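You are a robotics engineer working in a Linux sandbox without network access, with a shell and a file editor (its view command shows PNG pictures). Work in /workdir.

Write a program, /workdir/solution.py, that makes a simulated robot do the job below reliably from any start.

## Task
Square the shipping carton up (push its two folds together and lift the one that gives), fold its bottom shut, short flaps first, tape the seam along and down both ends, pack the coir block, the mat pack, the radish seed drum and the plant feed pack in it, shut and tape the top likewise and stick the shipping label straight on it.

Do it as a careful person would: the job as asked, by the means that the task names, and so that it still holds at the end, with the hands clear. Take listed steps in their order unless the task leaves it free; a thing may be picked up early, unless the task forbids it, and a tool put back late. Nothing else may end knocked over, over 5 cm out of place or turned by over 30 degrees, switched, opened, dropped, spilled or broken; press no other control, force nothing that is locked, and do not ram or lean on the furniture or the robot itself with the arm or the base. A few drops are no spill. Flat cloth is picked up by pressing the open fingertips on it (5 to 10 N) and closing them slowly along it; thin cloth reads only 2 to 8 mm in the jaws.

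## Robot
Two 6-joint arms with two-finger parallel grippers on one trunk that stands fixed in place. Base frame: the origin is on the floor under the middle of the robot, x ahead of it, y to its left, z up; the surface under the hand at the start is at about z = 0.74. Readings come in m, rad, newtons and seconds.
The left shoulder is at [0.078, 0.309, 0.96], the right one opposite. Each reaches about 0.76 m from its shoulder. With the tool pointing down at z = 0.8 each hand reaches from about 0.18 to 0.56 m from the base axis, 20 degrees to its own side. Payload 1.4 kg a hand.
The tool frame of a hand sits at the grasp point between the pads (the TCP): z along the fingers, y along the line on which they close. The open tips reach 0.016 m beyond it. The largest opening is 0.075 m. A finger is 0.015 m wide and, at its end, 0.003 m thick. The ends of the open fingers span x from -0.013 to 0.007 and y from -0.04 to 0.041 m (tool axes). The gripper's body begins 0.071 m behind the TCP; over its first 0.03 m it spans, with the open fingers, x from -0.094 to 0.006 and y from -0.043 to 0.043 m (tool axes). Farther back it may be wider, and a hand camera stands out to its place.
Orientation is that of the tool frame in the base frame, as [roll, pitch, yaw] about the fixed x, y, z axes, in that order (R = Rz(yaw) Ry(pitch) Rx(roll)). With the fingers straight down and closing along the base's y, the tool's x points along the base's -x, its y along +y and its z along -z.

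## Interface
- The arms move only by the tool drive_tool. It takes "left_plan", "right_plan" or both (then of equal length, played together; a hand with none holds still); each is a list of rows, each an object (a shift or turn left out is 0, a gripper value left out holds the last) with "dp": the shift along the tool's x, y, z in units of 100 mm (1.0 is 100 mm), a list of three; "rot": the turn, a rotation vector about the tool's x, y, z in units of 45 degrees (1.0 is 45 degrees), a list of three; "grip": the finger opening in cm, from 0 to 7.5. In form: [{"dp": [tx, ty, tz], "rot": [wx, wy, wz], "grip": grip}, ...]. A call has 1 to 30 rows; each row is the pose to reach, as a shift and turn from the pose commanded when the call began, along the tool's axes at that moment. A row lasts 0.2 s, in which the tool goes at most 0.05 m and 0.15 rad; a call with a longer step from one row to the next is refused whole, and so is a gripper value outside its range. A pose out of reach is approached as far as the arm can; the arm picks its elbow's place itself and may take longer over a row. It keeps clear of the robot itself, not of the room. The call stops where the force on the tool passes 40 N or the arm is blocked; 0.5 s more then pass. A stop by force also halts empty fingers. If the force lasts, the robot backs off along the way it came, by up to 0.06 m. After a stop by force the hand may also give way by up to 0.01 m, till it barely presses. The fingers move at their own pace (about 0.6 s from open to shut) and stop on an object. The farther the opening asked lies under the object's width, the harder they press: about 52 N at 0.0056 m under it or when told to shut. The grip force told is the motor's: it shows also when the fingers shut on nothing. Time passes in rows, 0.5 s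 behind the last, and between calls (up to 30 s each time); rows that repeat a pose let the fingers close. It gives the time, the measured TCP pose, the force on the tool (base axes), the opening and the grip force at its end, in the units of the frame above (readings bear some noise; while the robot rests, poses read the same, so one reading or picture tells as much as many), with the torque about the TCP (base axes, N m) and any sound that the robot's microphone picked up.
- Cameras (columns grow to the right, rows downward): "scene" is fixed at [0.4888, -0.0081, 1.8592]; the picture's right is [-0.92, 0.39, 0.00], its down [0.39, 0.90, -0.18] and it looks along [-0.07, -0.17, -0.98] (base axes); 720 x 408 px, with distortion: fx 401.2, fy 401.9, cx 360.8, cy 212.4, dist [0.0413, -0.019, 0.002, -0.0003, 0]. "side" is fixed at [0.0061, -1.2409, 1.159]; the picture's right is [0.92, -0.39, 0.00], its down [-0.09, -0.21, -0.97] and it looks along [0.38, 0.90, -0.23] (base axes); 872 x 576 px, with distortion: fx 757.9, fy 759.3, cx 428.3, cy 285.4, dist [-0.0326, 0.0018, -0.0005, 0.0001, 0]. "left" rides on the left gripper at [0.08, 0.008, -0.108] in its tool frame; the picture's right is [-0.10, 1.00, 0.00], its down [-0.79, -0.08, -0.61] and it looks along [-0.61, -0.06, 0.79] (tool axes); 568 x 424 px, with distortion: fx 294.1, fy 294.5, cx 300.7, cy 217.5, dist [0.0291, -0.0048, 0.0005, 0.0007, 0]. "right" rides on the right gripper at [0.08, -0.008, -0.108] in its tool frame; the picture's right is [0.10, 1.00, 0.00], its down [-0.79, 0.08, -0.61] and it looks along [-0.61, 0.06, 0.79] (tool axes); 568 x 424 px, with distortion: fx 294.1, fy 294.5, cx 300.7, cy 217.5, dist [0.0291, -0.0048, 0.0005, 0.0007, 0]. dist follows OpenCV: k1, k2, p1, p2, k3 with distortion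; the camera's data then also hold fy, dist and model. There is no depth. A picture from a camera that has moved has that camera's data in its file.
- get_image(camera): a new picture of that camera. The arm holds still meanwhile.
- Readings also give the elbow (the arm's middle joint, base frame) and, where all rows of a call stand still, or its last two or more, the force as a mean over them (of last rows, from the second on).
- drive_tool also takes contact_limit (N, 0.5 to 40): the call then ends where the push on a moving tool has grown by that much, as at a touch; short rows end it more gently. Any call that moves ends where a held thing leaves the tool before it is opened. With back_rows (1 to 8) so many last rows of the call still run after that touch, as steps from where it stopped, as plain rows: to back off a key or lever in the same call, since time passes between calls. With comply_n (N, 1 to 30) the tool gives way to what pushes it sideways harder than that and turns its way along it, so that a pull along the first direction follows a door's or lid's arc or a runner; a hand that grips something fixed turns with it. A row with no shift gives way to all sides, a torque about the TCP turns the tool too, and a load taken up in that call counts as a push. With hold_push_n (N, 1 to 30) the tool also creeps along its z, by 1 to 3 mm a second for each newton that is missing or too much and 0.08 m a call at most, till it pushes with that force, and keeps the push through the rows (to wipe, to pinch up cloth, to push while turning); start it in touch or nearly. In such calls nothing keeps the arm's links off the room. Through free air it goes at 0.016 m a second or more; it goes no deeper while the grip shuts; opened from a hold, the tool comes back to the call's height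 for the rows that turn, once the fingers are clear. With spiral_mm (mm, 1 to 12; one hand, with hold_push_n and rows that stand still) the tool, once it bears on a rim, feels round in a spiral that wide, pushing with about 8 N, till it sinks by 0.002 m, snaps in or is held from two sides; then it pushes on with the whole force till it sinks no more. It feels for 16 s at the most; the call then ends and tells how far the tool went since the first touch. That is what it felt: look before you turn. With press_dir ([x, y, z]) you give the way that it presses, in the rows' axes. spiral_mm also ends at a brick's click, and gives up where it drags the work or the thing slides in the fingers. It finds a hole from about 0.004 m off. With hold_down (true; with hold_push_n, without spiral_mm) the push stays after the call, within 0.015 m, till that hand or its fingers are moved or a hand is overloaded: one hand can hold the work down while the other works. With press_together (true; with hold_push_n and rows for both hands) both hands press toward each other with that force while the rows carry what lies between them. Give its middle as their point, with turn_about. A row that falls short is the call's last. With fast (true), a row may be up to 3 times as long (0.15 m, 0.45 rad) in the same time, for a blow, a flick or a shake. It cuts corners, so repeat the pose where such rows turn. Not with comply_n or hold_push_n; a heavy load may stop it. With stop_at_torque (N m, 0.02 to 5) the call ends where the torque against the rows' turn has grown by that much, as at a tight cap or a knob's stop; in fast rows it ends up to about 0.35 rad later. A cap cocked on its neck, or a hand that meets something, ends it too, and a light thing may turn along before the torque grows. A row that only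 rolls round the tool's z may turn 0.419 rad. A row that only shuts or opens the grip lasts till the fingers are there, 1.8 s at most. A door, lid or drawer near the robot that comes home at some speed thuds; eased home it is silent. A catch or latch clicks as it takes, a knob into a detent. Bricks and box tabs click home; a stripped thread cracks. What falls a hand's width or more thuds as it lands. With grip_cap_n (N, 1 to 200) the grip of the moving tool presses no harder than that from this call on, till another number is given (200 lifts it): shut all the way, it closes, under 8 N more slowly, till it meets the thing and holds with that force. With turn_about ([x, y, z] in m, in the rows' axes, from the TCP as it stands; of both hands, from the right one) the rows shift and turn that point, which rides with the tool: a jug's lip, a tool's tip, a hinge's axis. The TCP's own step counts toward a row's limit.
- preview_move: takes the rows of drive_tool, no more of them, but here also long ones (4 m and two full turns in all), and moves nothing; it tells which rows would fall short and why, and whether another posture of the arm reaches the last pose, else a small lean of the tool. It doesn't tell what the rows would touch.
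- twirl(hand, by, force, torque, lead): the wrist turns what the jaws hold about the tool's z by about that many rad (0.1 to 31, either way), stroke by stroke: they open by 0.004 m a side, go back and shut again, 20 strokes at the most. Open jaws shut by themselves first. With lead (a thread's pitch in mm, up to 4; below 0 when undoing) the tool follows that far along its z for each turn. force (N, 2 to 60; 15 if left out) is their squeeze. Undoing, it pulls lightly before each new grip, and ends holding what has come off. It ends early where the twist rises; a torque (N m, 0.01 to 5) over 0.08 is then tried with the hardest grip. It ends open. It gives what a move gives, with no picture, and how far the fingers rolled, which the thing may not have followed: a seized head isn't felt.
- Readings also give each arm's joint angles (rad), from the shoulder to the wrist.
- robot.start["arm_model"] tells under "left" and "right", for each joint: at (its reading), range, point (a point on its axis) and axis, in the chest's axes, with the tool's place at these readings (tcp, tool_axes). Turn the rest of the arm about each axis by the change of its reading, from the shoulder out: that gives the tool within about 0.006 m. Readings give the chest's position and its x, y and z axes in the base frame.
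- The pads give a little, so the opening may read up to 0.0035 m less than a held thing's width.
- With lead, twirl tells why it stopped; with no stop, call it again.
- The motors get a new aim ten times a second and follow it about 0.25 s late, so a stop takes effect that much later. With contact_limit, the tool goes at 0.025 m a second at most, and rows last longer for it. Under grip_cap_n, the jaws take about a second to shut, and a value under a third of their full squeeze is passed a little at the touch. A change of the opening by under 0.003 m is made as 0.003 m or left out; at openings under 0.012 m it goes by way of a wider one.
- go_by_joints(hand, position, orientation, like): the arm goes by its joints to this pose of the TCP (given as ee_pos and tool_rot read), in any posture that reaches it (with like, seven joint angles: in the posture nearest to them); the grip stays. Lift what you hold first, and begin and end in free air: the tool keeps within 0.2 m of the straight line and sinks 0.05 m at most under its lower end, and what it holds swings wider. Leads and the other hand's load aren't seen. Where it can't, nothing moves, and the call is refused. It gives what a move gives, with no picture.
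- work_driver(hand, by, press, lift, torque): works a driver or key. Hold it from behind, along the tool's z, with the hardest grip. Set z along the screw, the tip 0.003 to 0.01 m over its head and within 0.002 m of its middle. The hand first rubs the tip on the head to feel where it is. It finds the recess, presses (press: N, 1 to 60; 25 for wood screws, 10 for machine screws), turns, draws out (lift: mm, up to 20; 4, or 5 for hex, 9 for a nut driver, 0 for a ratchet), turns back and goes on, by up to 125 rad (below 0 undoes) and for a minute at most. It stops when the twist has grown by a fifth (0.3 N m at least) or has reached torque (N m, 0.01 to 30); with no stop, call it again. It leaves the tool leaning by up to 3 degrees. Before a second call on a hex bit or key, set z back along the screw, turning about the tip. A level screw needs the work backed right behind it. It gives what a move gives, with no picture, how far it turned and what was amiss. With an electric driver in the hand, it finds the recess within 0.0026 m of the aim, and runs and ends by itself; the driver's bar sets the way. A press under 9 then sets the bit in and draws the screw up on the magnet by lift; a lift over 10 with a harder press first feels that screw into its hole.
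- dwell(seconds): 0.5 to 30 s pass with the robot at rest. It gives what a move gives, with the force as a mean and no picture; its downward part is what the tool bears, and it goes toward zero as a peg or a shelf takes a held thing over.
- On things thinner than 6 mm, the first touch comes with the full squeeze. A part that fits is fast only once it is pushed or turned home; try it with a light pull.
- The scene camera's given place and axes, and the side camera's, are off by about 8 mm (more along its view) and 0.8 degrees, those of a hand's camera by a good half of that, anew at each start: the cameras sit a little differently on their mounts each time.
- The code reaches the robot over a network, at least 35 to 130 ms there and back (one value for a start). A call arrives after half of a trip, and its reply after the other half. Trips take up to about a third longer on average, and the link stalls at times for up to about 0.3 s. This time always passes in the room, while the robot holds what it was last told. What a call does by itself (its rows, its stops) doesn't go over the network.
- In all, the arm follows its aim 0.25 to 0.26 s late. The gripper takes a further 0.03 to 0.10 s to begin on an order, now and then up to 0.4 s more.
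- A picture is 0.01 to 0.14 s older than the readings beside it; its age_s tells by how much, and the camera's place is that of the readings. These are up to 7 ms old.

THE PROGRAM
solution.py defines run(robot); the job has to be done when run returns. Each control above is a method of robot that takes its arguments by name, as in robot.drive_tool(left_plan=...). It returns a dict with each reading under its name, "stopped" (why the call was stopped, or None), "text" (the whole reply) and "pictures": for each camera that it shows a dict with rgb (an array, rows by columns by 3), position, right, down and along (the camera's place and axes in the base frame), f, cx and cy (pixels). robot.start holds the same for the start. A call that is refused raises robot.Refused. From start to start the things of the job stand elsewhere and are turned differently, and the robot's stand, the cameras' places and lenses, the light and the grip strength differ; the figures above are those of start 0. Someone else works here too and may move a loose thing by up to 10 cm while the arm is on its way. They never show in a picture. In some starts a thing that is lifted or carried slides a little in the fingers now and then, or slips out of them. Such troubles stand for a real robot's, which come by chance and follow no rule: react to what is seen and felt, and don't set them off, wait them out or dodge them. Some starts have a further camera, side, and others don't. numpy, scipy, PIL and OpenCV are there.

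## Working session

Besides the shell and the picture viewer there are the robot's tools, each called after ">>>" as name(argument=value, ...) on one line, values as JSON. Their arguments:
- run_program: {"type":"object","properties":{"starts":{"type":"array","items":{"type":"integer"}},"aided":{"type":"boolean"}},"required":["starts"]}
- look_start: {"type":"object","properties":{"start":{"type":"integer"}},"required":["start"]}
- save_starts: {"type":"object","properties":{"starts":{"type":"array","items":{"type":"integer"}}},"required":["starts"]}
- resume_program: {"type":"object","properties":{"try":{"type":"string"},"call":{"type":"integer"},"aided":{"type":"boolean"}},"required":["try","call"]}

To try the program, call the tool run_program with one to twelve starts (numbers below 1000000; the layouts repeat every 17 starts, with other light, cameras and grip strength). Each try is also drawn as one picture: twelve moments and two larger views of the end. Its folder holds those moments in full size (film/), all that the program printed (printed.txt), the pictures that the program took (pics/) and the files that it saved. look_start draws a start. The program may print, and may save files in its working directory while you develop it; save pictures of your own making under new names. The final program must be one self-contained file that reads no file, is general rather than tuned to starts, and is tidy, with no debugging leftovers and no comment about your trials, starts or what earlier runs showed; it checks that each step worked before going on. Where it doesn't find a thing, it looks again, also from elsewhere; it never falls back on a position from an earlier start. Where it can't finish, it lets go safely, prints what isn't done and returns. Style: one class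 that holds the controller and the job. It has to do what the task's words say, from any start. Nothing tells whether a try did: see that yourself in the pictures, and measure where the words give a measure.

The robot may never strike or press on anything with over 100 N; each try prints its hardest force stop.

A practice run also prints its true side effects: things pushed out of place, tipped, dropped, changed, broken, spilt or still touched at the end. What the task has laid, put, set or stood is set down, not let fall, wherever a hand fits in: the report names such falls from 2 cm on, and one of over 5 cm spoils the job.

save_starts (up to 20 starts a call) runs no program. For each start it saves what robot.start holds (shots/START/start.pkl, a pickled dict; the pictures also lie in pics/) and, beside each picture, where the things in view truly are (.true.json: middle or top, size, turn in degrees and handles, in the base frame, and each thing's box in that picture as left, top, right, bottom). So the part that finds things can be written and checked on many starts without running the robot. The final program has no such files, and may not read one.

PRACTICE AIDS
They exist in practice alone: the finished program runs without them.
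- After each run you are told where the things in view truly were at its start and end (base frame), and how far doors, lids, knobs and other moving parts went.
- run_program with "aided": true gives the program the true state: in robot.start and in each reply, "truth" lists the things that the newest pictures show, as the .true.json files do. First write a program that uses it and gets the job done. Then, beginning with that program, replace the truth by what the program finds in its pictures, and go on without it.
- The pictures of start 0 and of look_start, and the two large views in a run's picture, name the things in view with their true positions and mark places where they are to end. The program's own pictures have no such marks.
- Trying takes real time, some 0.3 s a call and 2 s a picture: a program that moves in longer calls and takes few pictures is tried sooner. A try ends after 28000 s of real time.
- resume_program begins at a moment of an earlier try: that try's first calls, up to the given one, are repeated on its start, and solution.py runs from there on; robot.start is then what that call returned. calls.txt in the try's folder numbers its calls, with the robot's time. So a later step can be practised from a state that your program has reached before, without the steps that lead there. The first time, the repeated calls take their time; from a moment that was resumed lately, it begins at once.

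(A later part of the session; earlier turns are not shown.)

>>> run_program(starts=[156,148,149,150,152,153,155,157,158,160,161,162], aided=true)

```text
start 156: the program ran to its end; ended at 1443 s after 791 calls; force stops 0; side effects: none; picture: runs/112_start156/film.png
truly, at the start (base frame, m): shipping carton middle [0.337, -0.103, 0.732], turned -90.0 degrees; coir block middle [0.51, 0.085, 0.747], turned -102.0 degrees; shipping carton inside top [0.292, -0.103, 0.809], turned -90.0 degrees; mat pack middle [0.366, 0.161, 0.745], turned -179.0 degrees; radish seed drum middle [0.584, -0.252, 0.753], turned -169.0 degrees; plant feed pack middle [0.593, -0.145, 0.752], turned 173.0 degrees; shipping label middle [0.383, 0.327, 0.806], turned -100.0 degrees; shipping carton left wall middle [0.337, -0.073, 0.739], turned to 2.0 degrees (shut 90.0, open 0.0); shipping carton front bottom flap middle [0.248, -0.103, 0.732], turned to 0.0 degrees (shut 90.0, open 0.0); shipping carton left bottom flap middle [0.252, -0.073, 0.739], turned to 0.0 degrees (shut 90.0, open 0.0); shipping carton back wall middle [0.338, -0.253, 0.742], turned to 178.0 degrees (shut 90.0, open 0.0); shipping carton back bottom flap middle [0.249, -0.253, 0.742], turned to 0.0 degrees (shut 90.0, open 0.0); shipping carton right wall middle [0.338, -0.283, 0.735], turned to 2.0 degrees (shut 90.0, open 0.0); shipping carton right bottom flap middle [0.253, -0.283, 0.735], turned to -0.0 degrees (shut 90.0, open 0.0); shipping carton left top flap middle [0.422, -0.072, 0.739], turned to 0.0 degrees (shut 90.0, open 0.0); shipping carton front top flap middle [0.426, -0.102, 0.732], turned to 0.0 degrees (shut 90.0, open 0.0)
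truly, at the end (base frame, m): shipping carton middle [0.386, -0.102, 0.783], turned 155.0 degrees; shipping label middle [0.43, -0.014, 0.835], turned -114.0 degrees
truly, parts that move: shipping carton left wall turns from 90 (shut) to 0 (open) degrees: 2 at the start, 2 to 135 on the way, 89.9 at the end; shipping carton front bottom flap turns from 90 (shut) to 0 (open) degrees: 0 at the start, -2.2 to 90.9 on the way, 90 at the end; shipping carton left bottom flap turns from 90 (shut) to 0 (open) degrees: 0 at the start, 0 to 151.7 on the way, 89.9 at the end; shipping carton back wall turns from 90 (shut) to 0 (open) degrees: 178 at the start, 45 to 178 on the way, 90.1 at the end; shipping carton back bottom flap turns from 90 (shut) to 0 (open) degrees: 0 at the start, -8.9 to 90.9 on the way, 90.2 at the end; shipping carton right wall turns from 90 (shut) to 0 (open) degrees: 2 at the start, 2 to 135 on the way, 89.9 at the end; shipping carton right bottom flap turns from 90 (shut) to 0 (open) degrees: -0 at the start, -0 to 156 on the way, 89.9 at the end; shipping carton left top flap turns from 90 (shut) to 0 (open) degrees: 0 at the start, -0.1 to 140.7 on the way, 91.1 at the end
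The carton is packed, taped and labelled.

start 148: the program ran to its end; ended at 1347 s after 772 calls; force stops 0; side effects: none; picture: runs/112_start148/film.png
truly, at the start (base frame, m): shipping carton middle [0.415, -0.01, 0.749], turned -89.0 degrees; coir block middle [0.475, 0.163, 0.764], turned -179.0 degrees; shipping carton inside top [0.371, -0.011, 0.826], turned -89.0 degrees; mat pack middle [0.62, 0.005, 0.762], turned 102.0 degrees; radish seed drum middle [0.506, -0.35, 0.77], turned 34.0 degrees; plant feed pack middle [0.653, -0.276, 0.769], turned 137.0 degrees; shipping label middle [0.408, 0.3, 0.823], turned -89.0 degrees; shipping carton left bottom flap middle [0.33, 0.018, 0.756], turned to 0.0 degrees (shut 90.0, open 0.0); shipping carton left wall middle [0.415, 0.02, 0.756], turned to 2.0 degrees (shut 90.0, open 0.0); shipping carton front bottom flap middle [0.326, -0.012, 0.749], turned to 0.0 degrees (shut 90.0, open 0.0); shipping carton left top flap middle [0.499, 0.022, 0.756], turned to 0.0 degrees (shut 90.0, open 0.0); label feeder middle [0.434, 0.3, 0.785], turned -89.0 degrees; shipping carton front top flap middle [0.504, -0.008, 0.749], turned to 0.0 degrees (shut 90.0, open 0.0); shipping carton back bottom flap middle [0.33, -0.162, 0.759], turned to 0.0 degrees (shut 90.0, open 0.0); green tape gun middle [0.484, -0.471, 0.777], turned 5.0 degrees; shipping carton back wall middle [0.419, -0.16, 0.759], turned to 178.0 degrees (shut 90.0, open 0.0)
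truly, at the end (base frame, m): shipping carton middle [0.387, -0.1, 0.8], turned 157.0 degrees; shipping label middle [0.425, -0.008, 0.853], turned -113.0 degrees; green tape gun middle [0.485, -0.473, 0.777], turned 5.0 degrees
truly, parts that move: shipping carton left bottom flap turns from 90 (shut) to 0 (open) degrees: 0 at the start, 0 to 152.5 on the way, 89.9 at the end; shipping carton left wall turns from 90 (shut) to 0 (open) degrees: 2 at the start, 2 to 135 on the way, 88.7 at the end; shipping carton front bottom flap turns from 90 (shut) to 0 (open) degrees: 0 at the start, -2.1 to 90.6 on the way, 90 at the end; shipping carton left top flap turns from 90 (shut) to 0 (open) degrees: 0 at the start, -0.4 to 140.8 on the way, 90 at the end; shipping carton front top flap turns from 90 (shut) to 0 (open) degrees: 0 at the start, -6.5 to 90.4 on the way, 90.2 at the end; shipping carton back bottom flap turns from 90 (shut) to 0 (open) degrees: 0 at the start, -8.3 to 90.5 on the way, 90.2 at the end; shipping carton back wall turns from 90 (shut) to 0 (open) degrees: 178 at the start, 45 to 178 on the way, 91.3 at the end; shipping carton right bottom flap turns from 90 (shut) to 0 (open) degrees: -0 at the start, -0 to 153.5 on the way, 89.9 at the end
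The carton is packed, taped and labelled.

start 149: the program ran to its end; ended at 1481 s after 818 calls; force stops 0; side effects: none; picture: runs/112_start149/film.png
truly, at the start (base frame, m): shipping carton middle [0.357, 0.069, 0.733], turned -65.0 degrees; coir block middle [0.573, 0.121, 0.747], turned 124.0 degrees; shipping carton inside top [0.317, 0.05, 0.81], turned -65.0 degrees; mat pack middle [0.624, 0.254, 0.745], turned -16.0 degrees; radish seed drum middle [0.411, -0.24, 0.753], turned 164.0 degrees; plant feed pack middle [0.562, -0.191, 0.752], turned -114.0 degrees; shipping label middle [0.405, 0.307, 0.807], turned -102.0 degrees; shipping carton back bottom flap middle [0.341, -0.104, 0.742], turned to 0.0 degrees (shut 90.0, open 0.0); shipping carton right bottom flap middle [0.358, -0.13, 0.736], turned to -0.0 degrees (shut 90.0, open 0.0); shipping carton back wall middle [0.421, -0.066, 0.742], turned to 178.0 degrees (shut 90.0, open 0.0); shipping carton right wall middle [0.434, -0.094, 0.736], turned to 2.0 degrees (shut 90.0, open 0.0); shipping carton front bottom flap middle [0.277, 0.031, 0.733], turned to 0.0 degrees (shut 90.0, open 0.0); shipping carton left bottom flap middle [0.268, 0.06, 0.74], turned to 0.0 degrees (shut 90.0, open 0.0); shipping carton back top flap middle [0.502, -0.028, 0.742], turned to 0.0 degrees (shut 90.0, open 0.0); shipping carton left wall middle [0.344, 0.097, 0.74], turned to 2.0 degrees (shut 90.0, open 0.0); shipping carton right top flap middle [0.511, -0.057, 0.736], turned to -0.0 degrees (shut 90.0, open 0.0)
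truly, at the end (base frame, m): shipping carton middle [0.395, -0.108, 0.784], turned 157.0 degrees; shipping label middle [0.441, -0.023, 0.836], turned -114.0 degrees; green tape gun middle [0.371, -0.391, 0.76], turned -8.0 degrees
truly, parts that move: shipping carton back bottom flap turns from 90 (shut) to 0 (open) degrees: 0 at the start, -9.8 to 90.5 on the way, 90.2 at the end; shipping carton right bottom flap turns from 90 (shut) to 0 (open) degrees: -0 at the start, -0 to 151 on the way, 89.9 at the end; shipping carton back wall turns from 90 (shut) to 0 (open) degrees: 178 at the start, 45 to 178 on the way, 89 at the end; shipping carton right wall turns from 90 (shut) to 0 (open) degrees: 2 at the start, 2 to 135 on the way, 91 at the end; shipping carton front bottom flap turns from 90 (shut) to 0 (open) degrees: 0 at the start, -2.2 to 90.7 on the way, 90 at the end; shipping carton left bottom flap turns from 90 (shut) to 0 (open) degrees: 0 at the start, 0 to 152.9 on the way, 89.9 at the end; shipping carton back top flap turns from 90 (shut) to 0 (open) degrees: 0 at the start, -1.4 to 90.4 on the way, 90.3 at the end; shipping carton left wall turns from 90 (shut) to 0 (open) degrees: 2 at the start, 2 to 135 on the way, 91 at the end
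While taping the bottom: a move was cut short: stopped in row 18 (right hand): the held thing left the tool; the commanded pose is now the measured one.
The carton is packed, taped and labelled.

start 150: the program ran to its end; ended at 1447 s after 852 calls; force stops 0; side effects: none; picture: runs/112_start150/film.png
truly, at the start (base frame, m): shipping carton middle [0.437, -0.041, 0.743], turned -87.0 degrees; coir block middle [0.507, 0.211, 0.757], turned -125.0 degrees; shipping carton inside top [0.392, -0.043, 0.819], turned -87.0 degrees; mat pack middle [0.327, 0.182, 0.755], turned 13.0 degrees; radish seed drum middle [0.554, -0.322, 0.763], turned -87.0 degrees; plant feed pack middle [0.271, -0.253, 0.762], turned -43.0 degrees; shipping label middle [0.404, 0.372, 0.816], turned -101.0 degrees; shipping carton back bottom flap middle [0.355, -0.195, 0.752], turned to 0.0 degrees (shut 90.0, open 0.0); shipping carton front bottom flap middle [0.348, -0.045, 0.743], turned to 0.0 degrees (shut 90.0, open 0.0); shipping carton left bottom flap middle [0.35, -0.015, 0.749], turned to 0.0 degrees (shut 90.0, open 0.0); shipping carton right bottom flap middle [0.36, -0.224, 0.745], turned to -0.0 degrees (shut 90.0, open 0.0); shipping carton back wall middle [0.443, -0.191, 0.752], turned to 178.0 degrees (shut 90.0, open 0.0); shipping carton left wall middle [0.435, -0.011, 0.749], turned to 2.0 degrees (shut 90.0, open 0.0); shipping carton right wall middle [0.445, -0.221, 0.745], turned to 2.0 degrees (shut 90.0, open 0.0); label feeder middle [0.43, 0.367, 0.778], turned -101.0 degrees; shipping carton back top flap middle [0.532, -0.187, 0.752], turned to 0.0 degrees (shut 90.0, open 0.0)
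truly, at the end (base frame, m): shipping carton middle [0.399, -0.103, 0.867], turned -24.0 degrees; coir block middle [0.32, 0.47, 0.757], turned -116.0 degrees; shipping carton inside top [0.43, -0.033, 0.912], turned -24.0 degrees; mat pack middle [0.327, 0.182, 0.755], turned 13.0 degrees; radish seed drum middle [0.554, -0.322, 0.763], turned -87.0 degrees; plant feed pack middle [0.272, -0.401, 0.762], turned -115.0 degrees; shipping label middle [0.404, 0.372, 0.816], turned -101.0 degrees; green tape gun middle [0.361, -0.489, 0.77], turned 45.0 degrees; label feeder middle [0.43, 0.367, 0.778], turned -101.0 degrees
truly, parts that move: shipping carton back bottom flap turns from 90 (shut) to 0 (open) degrees: 0 at the start, -8.9 to 90.5 on the way, 90.5 at the end; shipping carton front bottom flap turns from 90 (shut) to 0 (open) degrees: 0 at the start, -2.2 to 90.7 on the way, 90.6 at the end; shipping carton left bottom flap turns from 90 (shut) to 0 (open) degrees: 0 at the start, 0 to 154.5 on the way, 95.8 at the end; shipping carton right bottom flap turns from 90 (shut) to 0 (open) degrees: -0 at the start, -0 to 151.1 on the way, 93.4 at the end; shipping carton back wall turns from 90 (shut) to 0 (open) degrees: 178 at the start, 45 to 178 on the way, 91.3 at the end; shipping carton left wall turns from 90 (shut) to 0 (open) degrees: 2 at the start, 2 to 135 on the way, 88.7 at the end; shipping carton right wall turns from 90 (shut) to 0 (open) degrees: 2 at the start, 2 to 135 on the way, 88.7 at the end; shipping carton back top flap turns from 90 (shut) to 0 (open) degrees: 0 at the start, -0.7 to 1.7 on the way, 0.3 at the end
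While taping the bottom: the carton has moved.
While taping the bottom: the carton has moved.
While taping the bottom: the carton has moved.
While taping the bottom: the carton has moved.
While taping the bottom: the carton has moved.
While taping the bottom: the carton has moved.
While taping the bottom: the carton has moved.
While taping the bottom: the carton has moved.
While taping the bottom: the carton has moved.
While taping the bottom: the carton has moved.
While taping the bottom: the carton has moved.
While taping the bottom: the carton has moved.
While taping the bottom: the carton has moved.
While taping the bottom: the carton has moved.
Stopped, because taping the bottom does not work. Not done: the bottom, packing the coir block, packing the mat pack, packing the radish seed drum, packing the plant feed pack, the top, the label.

start 152: the program ran to its end; ended at 1510 s after 824 calls; force stops 0; side effects: none; picture: runs/112_start152/film.png
truly, at the start (base frame, m): shipping carton middle [0.373, 0.052, 0.741], turned -93.0 degrees; coir block middle [0.602, 0.197, 0.755], turned -59.0 degrees; shipping carton inside top [0.329, 0.055, 0.818], turned -93.0 degrees; mat pack middle [0.315, 0.254, 0.753], turned -161.0 degrees; radish seed drum middle [0.562, 0.098, 0.761], turned 90.0 degrees; plant feed pack middle [0.514, -0.251, 0.76], turned 127.0 degrees; shipping label middle [0.488, 0.332, 0.814], turned -91.0 degrees; shipping carton back bottom flap middle [0.277, -0.093, 0.75], turned to 0.0 degrees (shut 90.0, open 0.0); shipping carton right bottom flap middle [0.279, -0.123, 0.744], turned to -0.0 degrees (shut 90.0, open 0.0); shipping carton back wall middle [0.365, -0.097, 0.75], turned to 178.0 degrees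 (shut 90.0, open 0.0); shipping carton right wall middle [0.364, -0.128, 0.744], turned to 2.0 degrees (shut 90.0, open 0.0); shipping carton front bottom flap middle [0.284, 0.057, 0.741], turned to 0.0 degrees (shut 90.0, open 0.0); shipping carton left bottom flap middle [0.29, 0.087, 0.748], turned to 0.0 degrees (shut 90.0, open 0.0); shipping carton left wall middle [0.375, 0.083, 0.748], turned to 2.0 degrees (shut 90.0, open 0.0); shipping carton back top flap middle [0.454, -0.102, 0.75], turned to 0.0 degrees (shut 90.0, open 0.0); shipping carton right top flap middle [0.449, -0.132, 0.744], turned to -0.0 degrees (shut 90.0, open 0.0)
truly, at the end (base frame, m): shipping carton middle [0.385, -0.103, 0.792], turned 156.0 degrees; shipping label middle [0.427, -0.01, 0.844], turned -113.0 degrees
truly, parts that move: shipping carton back bottom flap turns from 90 (shut) to 0 (open) degrees: 0 at the start, -9.7 to 90.6 on the way, 90 at the end; shipping carton right bottom flap turns from 90 (shut) to 0 (open) degrees: -0 at the start, -0 to 153.7 on the way, 89.7 at the end; shipping carton back wall turns from 90 (shut) to 0 (open) degrees: 178 at the start, 45 to 178 on the way, 90.8 at the end; shipping carton right wall turns from 90 (shut) to 0 (open) degrees: 2 at the start, 2 to 135 on the way, 89.2 at the end; shipping carton front bottom flap turns from 90 (shut) to 0 (open) degrees: 0 at the start, -2.7 to 90.7 on the way, 90 at the end; shipping carton left bottom flap turns from 90 (shut) to 0 (open) degrees: 0 at the start, 0 to 153.9 on the way, 89.9 at the end; shipping carton left wall turns from 90 (shut) to 0 (open) degrees: 2 at the start, 2 to 135 on the way, 89.2 at the end; shipping carton back top flap turns from 90 (shut) to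 0 (open) degrees: 0 at the start, -1.4 to 90.4 on the way, 90.4 at the end
While packing the mat pack: a move was cut short: stopped in row 6 (left hand): the held thing left the tool; the commanded pose is now the measured one.
The carton is packed, taped and labelled.

start 153: the program ran to its end; ended at 1743 s after 909 calls; force stops 0; side effects: none; picture: runs/112_start153/film.png
truly, at the start (base frame, m): shipping carton middle [0.467, -0.067, 0.75], turned -89.0 degrees; coir block middle [0.485, 0.127, 0.764], turned -72.0 degrees; shipping carton inside top [0.423, -0.068, 0.827], turned -89.0 degrees; mat pack middle [0.68, 0.002, 0.762], turned -98.0 degrees; radish seed drum middle [0.68, -0.272, 0.77], turned -25.0 degrees; plant feed pack middle [0.5, -0.37, 0.769], turned -70.0 degrees; shipping label middle [0.585, 0.135, 0.823], turned -81.0 degrees; shipping carton back bottom flap middle [0.382, -0.219, 0.759], turned to 0.0 degrees (shut 90.0, open 0.0); shipping carton right bottom flap middle [0.387, -0.249, 0.753], turned to -0.0 degrees (shut 90.0, open 0.0); shipping carton back wall middle [0.471, -0.217, 0.759], turned to 178.0 degrees (shut 90.0, open 0.0); shipping carton front bottom flap middle [0.378, -0.069, 0.75], turned to 0.0 degrees (shut 90.0, open 0.0); shipping carton right wall middle [0.472, -0.247, 0.753], turned to 2.0 degrees (shut 90.0, open 0.0); shipping carton left bottom flap middle [0.382, -0.039, 0.757], turned to 0.0 degrees (shut 90.0, open 0.0); shipping carton left wall middle [0.466, -0.037, 0.757], turned to 2.0 degrees (shut 90.0, open 0.0); shipping carton back top flap middle [0.56, -0.214, 0.759], turned to 0.0 degrees (shut 90.0, open 0.0); shipping carton right top flap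 middle [0.557, -0.245, 0.753], turned to -0.0 degrees (shut 90.0, open 0.0)
truly, at the end (base frame, m): shipping carton middle [0.391, -0.104, 0.801], turned 157.0 degrees; shipping label middle [0.439, -0.01, 0.853], turned -113.0 degrees
truly, parts that move: shipping carton back bottom flap turns from 90 (shut) to 0 (open) degrees: 0 at the start, -9.5 to 90.5 on the way, 90 at the end; shipping carton right bottom flap turns from 90 (shut) to 0 (open) degrees: -0 at the start, -0 to 153.1 on the way, 89.9 at the end; shipping carton back wall turns from 90 (shut) to 0 (open) degrees: 178 at the start, 45 to 178 on the way, 89.4 at the end; shipping carton front bottom flap turns from 90 (shut) to 0 (open) degrees: 0 at the start, -2.1 to 90.6 on the way, 90 at the end; shipping carton right wall turns from 90 (shut) to 0 (open) degrees: 2 at the start, 2 to 135 on the way, 90.6 at the end; shipping carton left bottom flap turns from 90 (shut) to 0 (open) degrees: 0 at the start, 0 to 153.2 on the way, 89.9 at the end; shipping carton left wall turns from 90 (shut) to 0 (open) degrees: 2 at the start, 2 to 135 on the way, 90.6 at the end; shipping carton back top flap turns from 90 (shut) to 0 (open) degrees: 0 at the start, -1.4 to 90.4 on the way, 90.3 at the end
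While moving the mat pack aside: the mat pack is not in the fingers.
While moving the mat pack aside: the mat pack is not in the fingers.
While moving the mat pack aside: the mat pack is not in the fingers.
While moving the mat pack aside: the mat pack is not in the fingers.
The carton is packed, taped and labelled.

start 155: the program ran to its end; ended at 1674 s after 878 calls; force stops 0; side effects: none; picture: runs/112_start155/film.png
truly, at the start (base frame, m): shipping carton middle [0.337, -0.026, 0.744], turned -2.0 degrees; coir block middle [0.609, 0.208, 0.759], turned 57.0 degrees; shipping carton inside top [0.336, -0.07, 0.821], turned -2.0 degrees; mat pack middle [0.283, 0.182, 0.757], turned -163.0 degrees; radish seed drum middle [0.487, -0.256, 0.765], turned 141.0 degrees; plant feed pack middle [0.28, -0.238, 0.764], turned -122.0 degrees; shipping label middle [0.407, 0.359, 0.818], turned -80.0 degrees; shipping carton left bottom flap middle [0.304, -0.109, 0.751], turned to 0.0 degrees (shut 90.0, open 0.0); shipping carton front bottom flap middle [0.334, -0.114, 0.744], turned to 0.0 degrees (shut 90.0, open 0.0); shipping carton left top flap middle [0.31, 0.06, 0.751], turned to 0.0 degrees (shut 90.0, open 0.0); shipping carton left wall middle [0.307, -0.025, 0.751], turned to 2.0 degrees (shut 90.0, open 0.0); shipping carton front top flap middle [0.34, 0.063, 0.744], turned to 0.0 degrees (shut 90.0, open 0.0); shipping carton back bottom flap middle [0.484, -0.12, 0.753], turned to 0.0 degrees (shut 90.0, open 0.0); shipping carton back wall middle [0.487, -0.031, 0.753], turned to 178.0 degrees (shut 90.0, open 0.0); shipping carton back top flap middle [0.49, 0.058, 0.753], turned to 0.0 degrees (shut 90.0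, open 0.0); shipping carton right bottom flap middle [0.514, -0.117, 0.747], turned to -0.0 degrees (shut 90.0, open 0.0)
truly, at the end (base frame, m): shipping carton middle [0.39, -0.102, 0.795], turned 156.0 degrees; shipping label middle [0.434, -0.014, 0.847], turned -114.0 degrees; green tape gun middle [0.439, -0.472, 0.772], turned -4.0 degrees; label feeder middle [0.432, 0.364, 0.78], turned -80.0 degrees
truly, parts that move: shipping carton left bottom flap turns from 90 (shut) to 0 (open) degrees: 0 at the start, 0 to 152.8 on the way, 89.9 at the end; shipping carton front bottom flap turns from 90 (shut) to 0 (open) degrees: 0 at the start, -14.5 to 90.8 on the way, 90 at the end; shipping carton left top flap turns from 90 (shut) to 0 (open) degrees: 0 at the start, -1.2 to 140.7 on the way, 90.2 at the end; shipping carton left wall turns from 90 (shut) to 0 (open) degrees: 2 at the start, 2 to 135 on the way, 89.9 at the end; shipping carton front top flap turns from 90 (shut) to 0 (open) degrees: 0 at the start, -5.3 to 90.4 on the way, 90.3 at the end; shipping carton back bottom flap turns from 90 (shut) to 0 (open) degrees: 0 at the start, -10.1 to 90.7 on the way, 90.2 at the end; shipping carton back wall turns from 90 (shut) to 0 (open) degrees: 178 at the start, 45 to 178 on the way, 90.1 at the end; shipping carton back top flap turns from 90 (shut) to 0 (open) degrees: 0 at the start, -1.5 to 90.4 on the way, 90.3 at the end
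While packing the mat pack: a move was cut short: stopped in row 6 (left hand): the held thing left the tool; the commanded pose is now the measured one.
The carton is packed, taped and labelled.

start 157: the program ran to its end; ended at 1488 s after 852 calls; force stops 0; side effects: none; picture: runs/112_start157/film.png
truly, at the start (base frame, m): shipping carton middle [0.447, -0.131, 0.746], turned -108.0 degrees; coir block middle [0.65, 0.048, 0.76], turned 142.0 degrees; shipping carton inside top [0.404, -0.117, 0.823], turned -108.0 degrees; mat pack middle [0.449, 0.062, 0.758], turned 83.0 degrees; radish seed drum middle [0.666, -0.221, 0.766], turned -145.0 degrees; plant feed pack middle [0.347, -0.413, 0.765], turned 28.0 degrees; shipping label middle [0.567, 0.214, 0.819], turned -85.0 degrees; shipping carton back bottom flap middle [0.317, -0.247, 0.755], turned to 0.0 degrees (shut 90.0, open 0.0); shipping carton right bottom flap middle [0.312, -0.277, 0.748], turned to -0.0 degrees (shut 90.0, open 0.0); shipping carton front bottom flap middle [0.362, -0.104, 0.746], turned to 0.0 degrees (shut 90.0, open 0.0); shipping carton left bottom flap middle [0.375, -0.076, 0.752], turned to 0.0 degrees (shut 90.0, open 0.0); shipping carton back wall middle [0.402, -0.274, 0.755], turned to 178.0 degrees (shut 90.0, open 0.0); shipping carton right wall middle [0.392, -0.302, 0.748], turned to 2.0 degrees (shut 90.0, open 0.0); shipping carton left wall middle [0.456, -0.102, 0.752], turned to 2.0 degrees (shut 90.0, open 0.0); shipping carton back top flap middle [0.486, -0.3, 0.755], turned to 0.0 degrees (shut 90.0, open 0.0); shipping carton right top flap middle [0.473, -0.328, 0.748], turned to -0.0 degrees (shut 90.0, open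 0.0)
truly, at the end (base frame, m): shipping carton middle [0.385, -0.104, 0.796], turned 156.0 degrees; shipping label middle [0.426, -0.01, 0.849], turned -114.0 degrees; green tape gun middle [0.435, -0.623, 0.773], turned 7.0 degrees
truly, parts that move: shipping carton back bottom flap turns from 90 (shut) to 0 (open) degrees: 0 at the start, -9.5 to 90.6 on the way, 90 at the end; shipping carton right bottom flap turns from 90 (shut) to 0 (open) degrees: -0 at the start, -0 to 152.2 on the way, 89.9 at the end; shipping carton front bottom flap turns from 90 (shut) to 0 (open) degrees: 0 at the start, -2.1 to 90.6 on the way, 90 at the end; shipping carton left bottom flap turns from 90 (shut) to 0 (open) degrees: 0 at the start, 0 to 152.4 on the way, 89.8 at the end; shipping carton back wall turns from 90 (shut) to 0 (open) degrees: 178 at the start, 45 to 178 on the way, 90.6 at the end; shipping carton right wall turns from 90 (shut) to 0 (open) degrees: 2 at the start, 2 to 135 on the way, 89.4 at the end; shipping carton left wall turns from 90 (shut) to 0 (open) degrees: 2 at the start, 2 to 135 on the way, 89.4 at the end; shipping carton back top flap turns from 90 (shut) to 0 (open) degrees: 0 at the start, -3.8 to 90.4 on the way, 90.3 at the end
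While moving the mat pack aside: the mat pack is not in the fingers.
While folding the top's short flaps: a hand has lost its flap.
The carton is packed, taped and labelled.

start 158: the program ran to its end; ended at 1746 s after 974 calls; force stops 0; side effects: none; picture: runs/112_start158/film.png
truly, at the start (base frame, m): shipping carton middle [0.406, 0.003, 0.734], turned -92.0 degrees; coir block middle [0.597, 0.152, 0.748], turned 82.0 degrees; shipping carton inside top [0.361, 0.005, 0.811], turned -92.0 degrees; mat pack middle [0.628, 0.032, 0.746], turned -19.0 degrees; radish seed drum middle [0.606, -0.323, 0.754], turned 131.0 degrees; plant feed pack middle [0.614, -0.239, 0.753], turned -28.0 degrees; shipping label middle [0.417, 0.313, 0.807], turned -92.0 degrees; shipping carton left bottom flap middle [0.322, 0.037, 0.741], turned to 0.0 degrees (shut 90.0, open 0.0); shipping carton left wall middle [0.407, 0.033, 0.741], turned to 2.0 degrees (shut 90.0, open 0.0); shipping carton front bottom flap middle [0.317, 0.007, 0.734], turned to 0.0 degrees (shut 90.0, open 0.0); shipping carton left top flap middle [0.492, 0.03, 0.741], turned to 0.0 degrees (shut 90.0, open 0.0); label feeder middle [0.443, 0.312, 0.77], turned -92.0 degrees; shipping carton front top flap middle [0.494, 0.0, 0.734], turned to 0.0 degrees (shut 90.0, open 0.0); green tape gun middle [0.447, -0.461, 0.761], turned 2.0 degrees; shipping carton back bottom flap middle [0.311, -0.143, 0.743], turned to 0.0 degrees (shut 90.0, open 0.0); shipping carton back wall middle [0.4, -0.147, 0.743], turned to 178.0 degrees (shut 90.0, open 0.0)
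truly, at the end (base frame, m): shipping carton middle [0.396, -0.098, 0.785], turned 156.0 degrees; shipping label middle [0.437, -0.008, 0.837], turned -114.0 degrees; label feeder middle [0.443, 0.312, 0.77], turned -92.0 degrees
truly, parts that move: shipping carton left bottom flap turns from 90 (shut) to 0 (open) degrees: 0 at the start, 0 to 154.3 on the way, 89.9 at the end; shipping carton left wall turns from 90 (shut) to 0 (open) degrees: 2 at the start, 2 to 135 on the way, 89.6 at the end; shipping carton front bottom flap turns from 90 (shut) to 0 (open) degrees: 0 at the start, -2.1 to 91 on the way, 90 at the end; shipping carton left top flap turns from 90 (shut) to 0 (open) degrees: 0 at the start, -0.2 to 140.6 on the way, 90.3 at the end; shipping carton front top flap turns from 90 (shut) to 0 (open) degrees: 0 at the start, -5.5 to 90.5 on the way, 90.3 at the end; shipping carton back bottom flap turns from 90 (shut) to 0 (open) degrees: 0 at the start, -8 to 90.9 on the way, 90.2 at the end; shipping carton back wall turns from 90 (shut) to 0 (open) degrees: 178 at the start, 45 to 178 on the way, 90.4 at the end; shipping carton right bottom flap turns from 90 (shut) to 0 (open) degrees: -0 at the start, -0 to 151 on the way, 90 at the end
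While putting the tape gun back: a move was cut short: stopped in row 5 (right hand): the held thing left the tool; the commanded pose is now the measured one.
The carton is packed, taped and labelled.

start 160: the program ran to its end; ended at 1609 s after 886 calls; force stops 0; side effects: none; picture: runs/112_start160/film.png
truly, at the start (base frame, m): shipping carton middle [0.336, 0.032, 0.737], turned -75.0 degrees; coir block middle [0.611, 0.341, 0.751], turned 72.0 degrees; shipping carton inside top [0.293, 0.021, 0.813], turned -75.0 degrees; mat pack middle [0.508, 0.211, 0.749], turned -90.0 degrees; radish seed drum middle [0.264, -0.3, 0.757], turned 65.0 degrees; plant feed pack middle [0.509, -0.249, 0.756], turned 119.0 degrees; shipping label middle [0.329, 0.335, 0.81], turned -88.0 degrees; shipping carton back bottom flap middle [0.289, -0.136, 0.746], turned to 0.0 degrees (shut 90.0, open 0.0); shipping carton back wall middle [0.375, -0.113, 0.746], turned to 178.0 degrees (shut 90.0, open 0.0); shipping carton right bottom flap middle [0.301, -0.164, 0.739], turned to -0.0 degrees (shut 90.0, open 0.0); shipping carton right wall middle [0.383, -0.142, 0.739], turned to 2.0 degrees (shut 90.0, open 0.0); label feeder middle [0.355, 0.336, 0.772], turned -88.0 degrees; shipping carton front bottom flap middle [0.251, 0.009, 0.737], turned to 0.0 degrees (shut 90.0, open 0.0); shipping carton back top flap middle [0.461, -0.09, 0.746], turned to 0.0 degrees (shut 90.0, open 0.0); shipping carton right top flap middle [0.465, -0.12, 0.739], turned to -0.0 degrees (shut 90.0, open 0.0); shipping carton left bottom flap middle [0.246, 0.039, 0.743], turned to 0.0 degrees (shut 90.0, open 0.0)
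truly, at the end (base frame, m): shipping carton middle [0.388, -0.103, 0.787], turned 157.0 degrees; shipping label middle [0.43, -0.011, 0.84], turned -113.0 degrees; label feeder middle [0.355, 0.336, 0.772], turned -88.0 degrees
truly, parts that move: shipping carton back bottom flap turns from 90 (shut) to 0 (open) degrees: 0 at the start, -9.3 to 90.6 on the way, 90.2 at the end; shipping carton back wall turns from 90 (shut) to 0 (open) degrees: 178 at the start, 45 to 178 on the way, 89.6 at the end; shipping carton right bottom flap turns from 90 (shut) to 0 (open) degrees: -0 at the start, -0 to 153.1 on the way, 90 at the end; shipping carton right wall turns from 90 (shut) to 0 (open) degrees: 2 at the start, 2 to 135 on the way, 90.4 at the end; shipping carton front bottom flap turns from 90 (shut) to 0 (open) degrees: 0 at the start, -2.1 to 90.7 on the way, 90 at the end; shipping carton back top flap turns from 90 (shut) to 0 (open) degrees: 0 at the start, -1.4 to 90.4 on the way, 90.3 at the end; shipping carton right top flap turns from 90 (shut) to 0 (open) degrees: -0 at the start, -1.9 to 144.8 on the way, 90.1 at the end; shipping carton left bottom flap turns from 90 (shut) to 0 (open) degrees: 0 at the start, 0 to 155.3 on the way, 89.9 at the end
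While packing the plant feed pack: a move was cut short: stopped in row 1 (right hand): the held thing left the tool; the commanded pose is now the measured one.
The carton is packed, taped and labelled.

start 161: the program ran to its end; ended at 1604 s after 845 calls; force stops 0; side effects: none; picture: runs/112_start161/film.png
truly, at the start (base frame, m): coir block middle [0.431, 0.532, 0.765], turned -144.0 degrees; shipping carton inside top [0.253, 0.173, 0.828], turned -21.0 degrees; mat pack middle [0.404, 0.379, 0.763], turned -22.0 degrees; radish seed drum middle [0.364, -0.094, 0.771], turned -155.0 degrees; plant feed pack middle [0.538, 0.053, 0.77], turned -157.0 degrees; shipping label middle [0.134, 0.546, 0.824], turned -23.0 degrees; label feeder middle [0.145, 0.569, 0.787], turned -23.0 degrees; shipping carton back bottom flap middle [0.377, 0.078, 0.76], turned to 0.0 degrees (shut 90.0, open 0.0); shipping carton front bottom flap middle [0.237, 0.131, 0.751], turned to 0.0 degrees (shut 90.0, open 0.0); shipping carton left bottom flap middle [0.21, 0.146, 0.757], turned to 0.0 degrees (shut 90.0, open 0.0); shipping carton right bottom flap middle [0.407, 0.071, 0.753], turned to -0.0 degrees (shut 90.0, open 0.0); shipping carton back wall middle [0.409, 0.161, 0.76], turned to 178.0 degrees (shut 90.0, open 0.0); shipping carton left wall middle [0.241, 0.225, 0.757], turned to 2.0 degrees (shut 90.0, open 0.0); shipping carton right wall middle [0.437, 0.15, 0.753], turned to 2.0 degrees (shut 90.0, open 0.0); shipping carton back top flap middle [0.441, 0.244, 0.76], turned to 0.0 degrees (shut 90.0, open 0.0); shipping carton front top flap middle [0.301, 0.297, 0.751], turned to 0.0 degrees (shut 90.0, open 0.0)
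truly, at the end (base frame, m): shipping carton middle [0.429, 0.1, 0.801], turned -16.0 degrees; shipping label middle [0.413, 0.047, 0.854], turned -104.0 degrees; label feeder middle [0.145, 0.569, 0.787], turned -23.0 degrees
truly, parts that move: shipping carton back bottom flap turns from 90 (shut) to 0 (open) degrees: 0 at the start, -8 to 90.8 on the way, 90 at the end; shipping carton front bottom flap turns from 90 (shut) to 0 (open) degrees: 0 at the start, -2.6 to 90.7 on the way, 90.2 at the end; shipping carton left bottom flap turns from 90 (shut) to 0 (open) degrees: 0 at the start, 0 to 149.8 on the way, 90 at the end; shipping carton right bottom flap turns from 90 (shut) to 0 (open) degrees: -0 at the start, -0 to 156.1 on the way, 89.9 at the end; shipping carton back wall turns from 90 (shut) to 0 (open) degrees: 178 at the start, 45 to 178 on the way, 89.6 at the end; shipping carton left wall turns from 90 (shut) to 0 (open) degrees: 2 at the start, 2 to 135 on the way, 90.4 at the end; shipping carton right wall turns from 90 (shut) to 0 (open) degrees: 2 at the start, 2 to 135 on the way, 90.4 at the end; shipping carton back top flap turns from 90 (shut) to 0 (open) degrees: 0 at the start, -7.4 to 90.5 on the way, 90.4 at the end
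While sticking the label on: the feeder has moved.
The carton is packed, taped and labelled.

start 162: the program ran to its end; ended at 1630 s after 833 calls; force stops 0; side effects: none; picture: runs/112_start162/film.png
truly, at the start (base frame, m): shipping carton middle [0.466, 0.202, 0.748], turned 38.0 degrees; coir block middle [0.593, 0.511, 0.763], turned 117.0 degrees; shipping carton inside top [0.493, 0.166, 0.825], turned 38.0 degrees; mat pack middle [0.355, 0.364, 0.761], turned 120.0 degrees; radish seed drum middle [0.515, -0.126, 0.769], turned -91.0 degrees; plant feed pack middle [0.504, -0.009, 0.768], turned 162.0 degrees; shipping label middle [0.386, 0.53, 0.822], turned -81.0 degrees; shipping carton left top flap middle [0.39, 0.251, 0.755], turned to 0.0 degrees (shut 90.0, open 0.0); shipping carton front top flap middle [0.412, 0.272, 0.748], turned to 0.0 degrees (shut 90.0, open 0.0); shipping carton left wall middle [0.442, 0.183, 0.755], turned to 2.0 degrees (shut 90.0, open 0.0); label feeder middle [0.412, 0.534, 0.784], turned -81.0 degrees; shipping carton back top flap middle [0.531, 0.363, 0.757], turned to 0.0 degrees (shut 90.0, open 0.0); shipping carton left bottom flap middle [0.494, 0.116, 0.755], turned to 0.0 degrees (shut 90.0, open 0.0); shipping carton front bottom flap middle [0.52, 0.131, 0.748], turned to 0.0 degrees (shut 90.0, open 0.0); shipping carton right top flap middle [0.557, 0.379, 0.751], turned to -0.0 degrees (shut 90.0, open 0.0); shipping carton back wall middle [0.585, 0.293, 0.757], turned to 178.0 degrees (shut 90.0, open 0.0)
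truly, at the end (base frame, m): shipping carton middle [0.451, 0.037, 0.799], turned -23.0 degrees; shipping label middle [0.433, -0.015, 0.851], turned -113.0 degrees; label feeder middle [0.412, 0.534, 0.784], turned -81.0 degrees
truly, parts that move: shipping carton left top flap turns from 90 (shut) to 0 (open) degrees: 0 at the start, -1.6 to 142.7 on the way, 90 at the end; shipping carton front top flap turns from 90 (shut) to 0 (open) degrees: 0 at the start, -0.7 to 90.4 on the way, 90.3 at the end; shipping carton left wall turns from 90 (shut) to 0 (open) degrees: 2 at the start, 2 to 135 on the way, 90.8 at the end; shipping carton back top flap turns from 90 (shut) to 0 (open) degrees: 0 at the start, -4.7 to 90.4 on the way, 90.3 at the end; shipping carton left bottom flap turns from 90 (shut) to 0 (open) degrees: 0 at the start, 0 to 151.5 on the way, 89.7 at the end; shipping carton front bottom flap turns from 90 (shut) to 0 (open) degrees: 0 at the start, -1.7 to 90.4 on the way, 90 at the end; shipping carton right top flap turns from 90 (shut) to 0 (open) degrees: -0 at the start, -0.9 to 140.7 on the way, 90 at the end; shipping carton back wall turns from 90 (shut) to 0 (open) degrees: 178 at the start, 45 to 178 on the way, 89.2 at the end
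While packing the coir block: the coir block is not where it was.
The carton is packed, taped and labelled.
```

```bash
cd /workdir && cp -r src old/src112 && ./Q 112_start150 '>> taping the bottom' | grep -E "^>>|^==|!|TROUBLE|confirm|carton |strip|reach|tape" | cut -c1-170 | head -28; cat src/70_tape.py | sed -n '60,211p'
```

```text
>> taping the bottom
   confirm None
   confirm .83/216 at 413,-46,864 y-15 w90 91,90,53,50 1,3,2,0 err 3,2,-3 max 3
    ! heard : snap # b:96,94,90,90 t:1,0,2,0 w88 [.401,-.13,.867] y-11 t90
   check tape True 38 7.5 ripriprip ripriprip ripripripripripriprip rip
   carton .75/423 at 416,-53,869 y-11 w89 90,90,90,90 3,5,5,1 err -1,2,2 max 3
   check strip .042 [.18000000715255737,.18000000715255737,.15000000596046448,.14000000059604645,.019999999552965164,.009999999776482582,.009999999776482582]
   carton .75/500 at 419,-53,868 y-11 w89 90,89,59,90 2,5,3,0 err 2,1,1 max 2
== 380 taping the bottom

    def shift_gun(self, place):
        """Lays the gun down at a place or, if no one grasp will do for that, as nearly so as one will."""
        gun = self.things["gun"]
        stops = [changed(place, p=place.p + part * (gun.p - place.p), R=rot(Z, turn) @ place.R)
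                 for turn, part in product(sorted(range(-165, 181, 15), key=abs), (0, 0.3, 0.6))]
        stops = [stop for stop in stops if min(self.free_room(stop.p + GUN_BALLS[:, :3] @ stop.R.T, ("gun",)) - GUN_BALLS[:, 3]) > 0.012]
        best = cheapest(self.plain_grasp, [place] + stops, 12)
        log('   shift gun', best.place is place, best.place.p, heading(best.place.R[:, 0]), best.hold.R[:, 2], best.skew, best.cost, best.room, best.gap)
        self.take_gun(best.hold, best.skew)
        self.put_down("right", best.place)

    def gun_at(self, point, lean, push=ZERO):
        """The hand's pose that has the roller's axis at a point in the lid's axes and the handle leaning ahead."""
        lid = self.lid()
        R = lid.R @ rot(Y, -lean) @ np.column_stack([-Z, X, -Y]) @ WORKING_GRASP.R
        return Way(lid.at(*point) - self.roller_arm(R, lid.R @ push), R, None, lid.R @ push)

    def guide_gun(self, speed, *ways):
        """Moves the gun, while the left hand holds the carton down and pushes it back against the roller."""
        hold = self.aim("left")
        self.move(speed, right=list(ways), left=[hold._replace(push=vec(*-0.45 * way.push[:2], hold.push[2])) for way in ways])

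    def roller_arm(self, R, push):
        """From the tool to the roller. The gun yields in the fingers as it pushes."""
        arm = R @ self.arms["right"].contact
        return arm - np.cross(np.cross(arm, push), arm) / GRASP_STIFFNESS

    def roller(self):
        lid, pose = self.lid(), self.pose("right")
        return (pose.p + self.roller_arm(pose.R, self.arms["right"].push) - lid.p) @ lid.R

    def correct_roller(self, error):
        """Notes that the roller lies so far, in the lid's axes, from where the grasp should have put it."""
        self.arms["right"].contact = self.arms["right"].contact + self.lid().R @ error @ self.pose("right").R

    def sight_roller(self):
        """Shows the roller to the left hand's camera, which looks along the seam, to learn where it truly is."""
        if self.rehearsal:
            return
        empty, lid = self.look("left"), self.lid()
        self.travel(right=self.gun_at((0.145, 0, 0.06), 12))
        self.settle("right")
        change = np.subtract(*(tints(cv2.GaussianBlur(view.rgb, (3, 3), 0.8)) for view in (self.look("left"), empty)))
        y, z = np.mgrid[-60:61, -50:26] / 1000
        pixels = project(empty, lid.p + (self.roller() + np.dstack([0 * y, y, z])) @ lid.R.T)
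        roller = np.pad(np.ones((51, 10)), ((8, 8), (9, 0)))
        new = sample(np.minimum(norm(change * np.float32((0.8, 2, 2))), 1) * empty.open, pixels)
        score = cv2.filter2D(new, -1, roller / roller.sum() - (1 - roller) / (1 - roller).sum())
        error = vec(0, y.flat[score.argmax()], z.flat[score.argmax()] + ROLLER_RADIUS)
        log('   check roller', error, score.max())
        if score.max() < 0.3 or norm(error) > 0.035:
            raise Trouble("the roller is not where it should be")
        self.correct_roller(error)

    def roller_miss(self, at, trust=0.004):
        """How far the pressing roller is from a point of its track. It rests on the card, so a miss in that way is an error of the readings."""
        point, _, inward, _ = tape_track(at)
        if not self.rehearsal:
            self.correct_roller(np.clip((point - self.roller()) @ inward, -trust, trust) * inward)
        miss = point - self.roller()
        if abs(miss @ inward) > 0.015:
            raise Trouble("the roller has left its track")
        return miss - (miss @ inward) * inward

    def land_roller(self, start, at):
        """Lifts the roller and sets it down lightly elsewhere on its track. Pressed round a corner, the soft arm would jump off."""
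        point, _, inward, lean = tape_track(at)
        self.guide_gun(0.06, *[self.gun_at(p - 0.011 * way, leans) for p, _, way, leans in map(tape_track, np.linspace(start, at, 6))])
        for _ in range(3):
            miss = point - self.roller()
            log('   hover', miss)
            if norm(miss - (miss @ inward) * inward) < 0.004:
                break
            self.settle("right")
        self.guide_gun(0.04, self.gun_at(point + 0.008 * inward, lean, 1.8 * inward))
        log('   landed', self.roller())
        self.roller_miss(at, 0.01)

    def roll_tape(self, at, until):
        """Presses the roller along a straight part of its track; harder, if the tape is not heard to unroll. Tells all that was heard."""
        def press(target):
            nonlocal extra
            point, ahead, inward, lean = tape_track(target)
            self.guide_gun(0.05, self.gun_at(point, lean, (target > at) * 0.7 * ahead + (self.tape_force - 1.5 * inward[2]) * inward + extra))
            miss = self.roller_miss(target)
            extra = np.clip(extra + vec(35, 70, 70) * miss, -4, 4)
            log('   roll', target, self.roller(), extra.round(1), mm((self.arms['right'].contact @ WORKING_GRASP.R.T + WORKING_GRASP.p - ROLLER)), self.heard)
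            return target - max(0, miss @ ahead - 0.004)

        extra, laid, heard, self.heard = ZERO, at, "", ""
        press(at)
        for _ in range(16):
            heard, self.heard = heard + self.heard, ""
            at = press(min(at + np.clip((until - at) / 2, 0.014, 0.024), until))
            if "rip" in self.heard or self.tape_force > 9 or self.rehearsal:
                laid = at
            if at > laid + 0.021:
                self.tape_force, at = self.tape_force + 1, press(laid)
            elif at > until - 0.003:
                return heard + self.heard
        raise Trouble("the tape gun does not move on")

    def lift_off(self, hand, height=0.03):
        aim = self.aim(hand)
        self.move(0.06, **{hand: [Way(aim.p, aim.R), Way(aim.p + height * Z, aim.R)]})

    def tape_seam(self):
        """Lays a strip up the far wall, along the seam and down the near wall, and cuts it by leaning the gun back.

        Tells whether the strip was heard to unroll without tearing on the way.
        """
        lid, self.tape_force = self.lid(), TAPE_FORCE
        R = leaning(lid.yaw - 90, 45, lid.yaw + 90)
        ways = [by_tip(lid.at(0, 0.058, 0.03), R, 0.07), by_tip(lid.at(0, 0.058, 0.004), R, 0.07, -20 * Z)]
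        above, aside = map(self.easer("left", ways, range(-20, 21, 5), range(-10, 41, 10)), ways)
        self.move(0.08, right=self.gun_at((0.1, 0, 0.04), 0))
        self.land_roller(-0.085, -0.085)
        self.land_roller(-0.085, -0.172)
        heard = [self.roll_tape(-0.172, -0.136).replace("snap", "", 1)]
        self.land_roller(-0.136, -0.091)
        heard.append(self.roll_tape(-0.091, -0.04))
        self.lift_off("left", 0.02)
        self.travel(left=above)
        self.move(0.05, left=aside)
        heard.append(self.roll_tape(-0.04, 0.091))
        self.land_roller(0.091, 0.143)
        heard.append(self.roll_tape(0.145, 0.161) or self.roll_tape(0.141, 0.161))
        for last in (0.171, 0.181):
            if self.roll_tape(last - 0.01, last):
                break
        whole = all("rip" in sounds and "snap" not in sounds for sounds in heard)
        end, self.heard = tape_track(last)[0], ""
        for lean in (38, 30, 22, 14, 5, -5):
            blade = max(0, 0.023 * cos(lean) - 0.012 * sin(lean) - ROLLER_RADIUS)
            self.guide_gun(0.05, self.gun_at(end - blade * X, lean, 3 * X - Z))
            if self.rehearsal or "snap" in self.heard:
                break
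        self.move(0.06, right=[self.gun_at(point, lean) for point in (end, end - 0.03 * X, (-0.15, 0, 0.05))])
        self.lift_off("left")
        log('   check tape', whole, lean, self.tape_force, *heard)
        return whole

    def strip_reach(self, views):
        """How far down the near wall the tape is seen to run. Its hue differs from the card's."""
        lid, (down, y) = self.lid(), np.mgrid[14:63:2, -56:57:2] / 1000
        wall = lid.p + np.dstack([0 * y - (LENGTH + CARD) / 2, y, -down]) @ lid.R.T
        view = min(views, key=lambda view: unit(view.p - wall.mean((0, 1))) @ lid.R[:, 0])
        blue = sample(tints(view.rgb), project(view, wall))[..., 2]
        contrast = abs(np.median(blue[:, abs(y[0]) > 0.036], 1) - np.median(blue[:, abs(y[0]) < 0.014], 1))
        log('   check strip', min(down[contrast < 0.1, 0], default=0.064), contrast[::4].round(2))
        return min(down[contrast < 0.1, 0], default=0.064)
```

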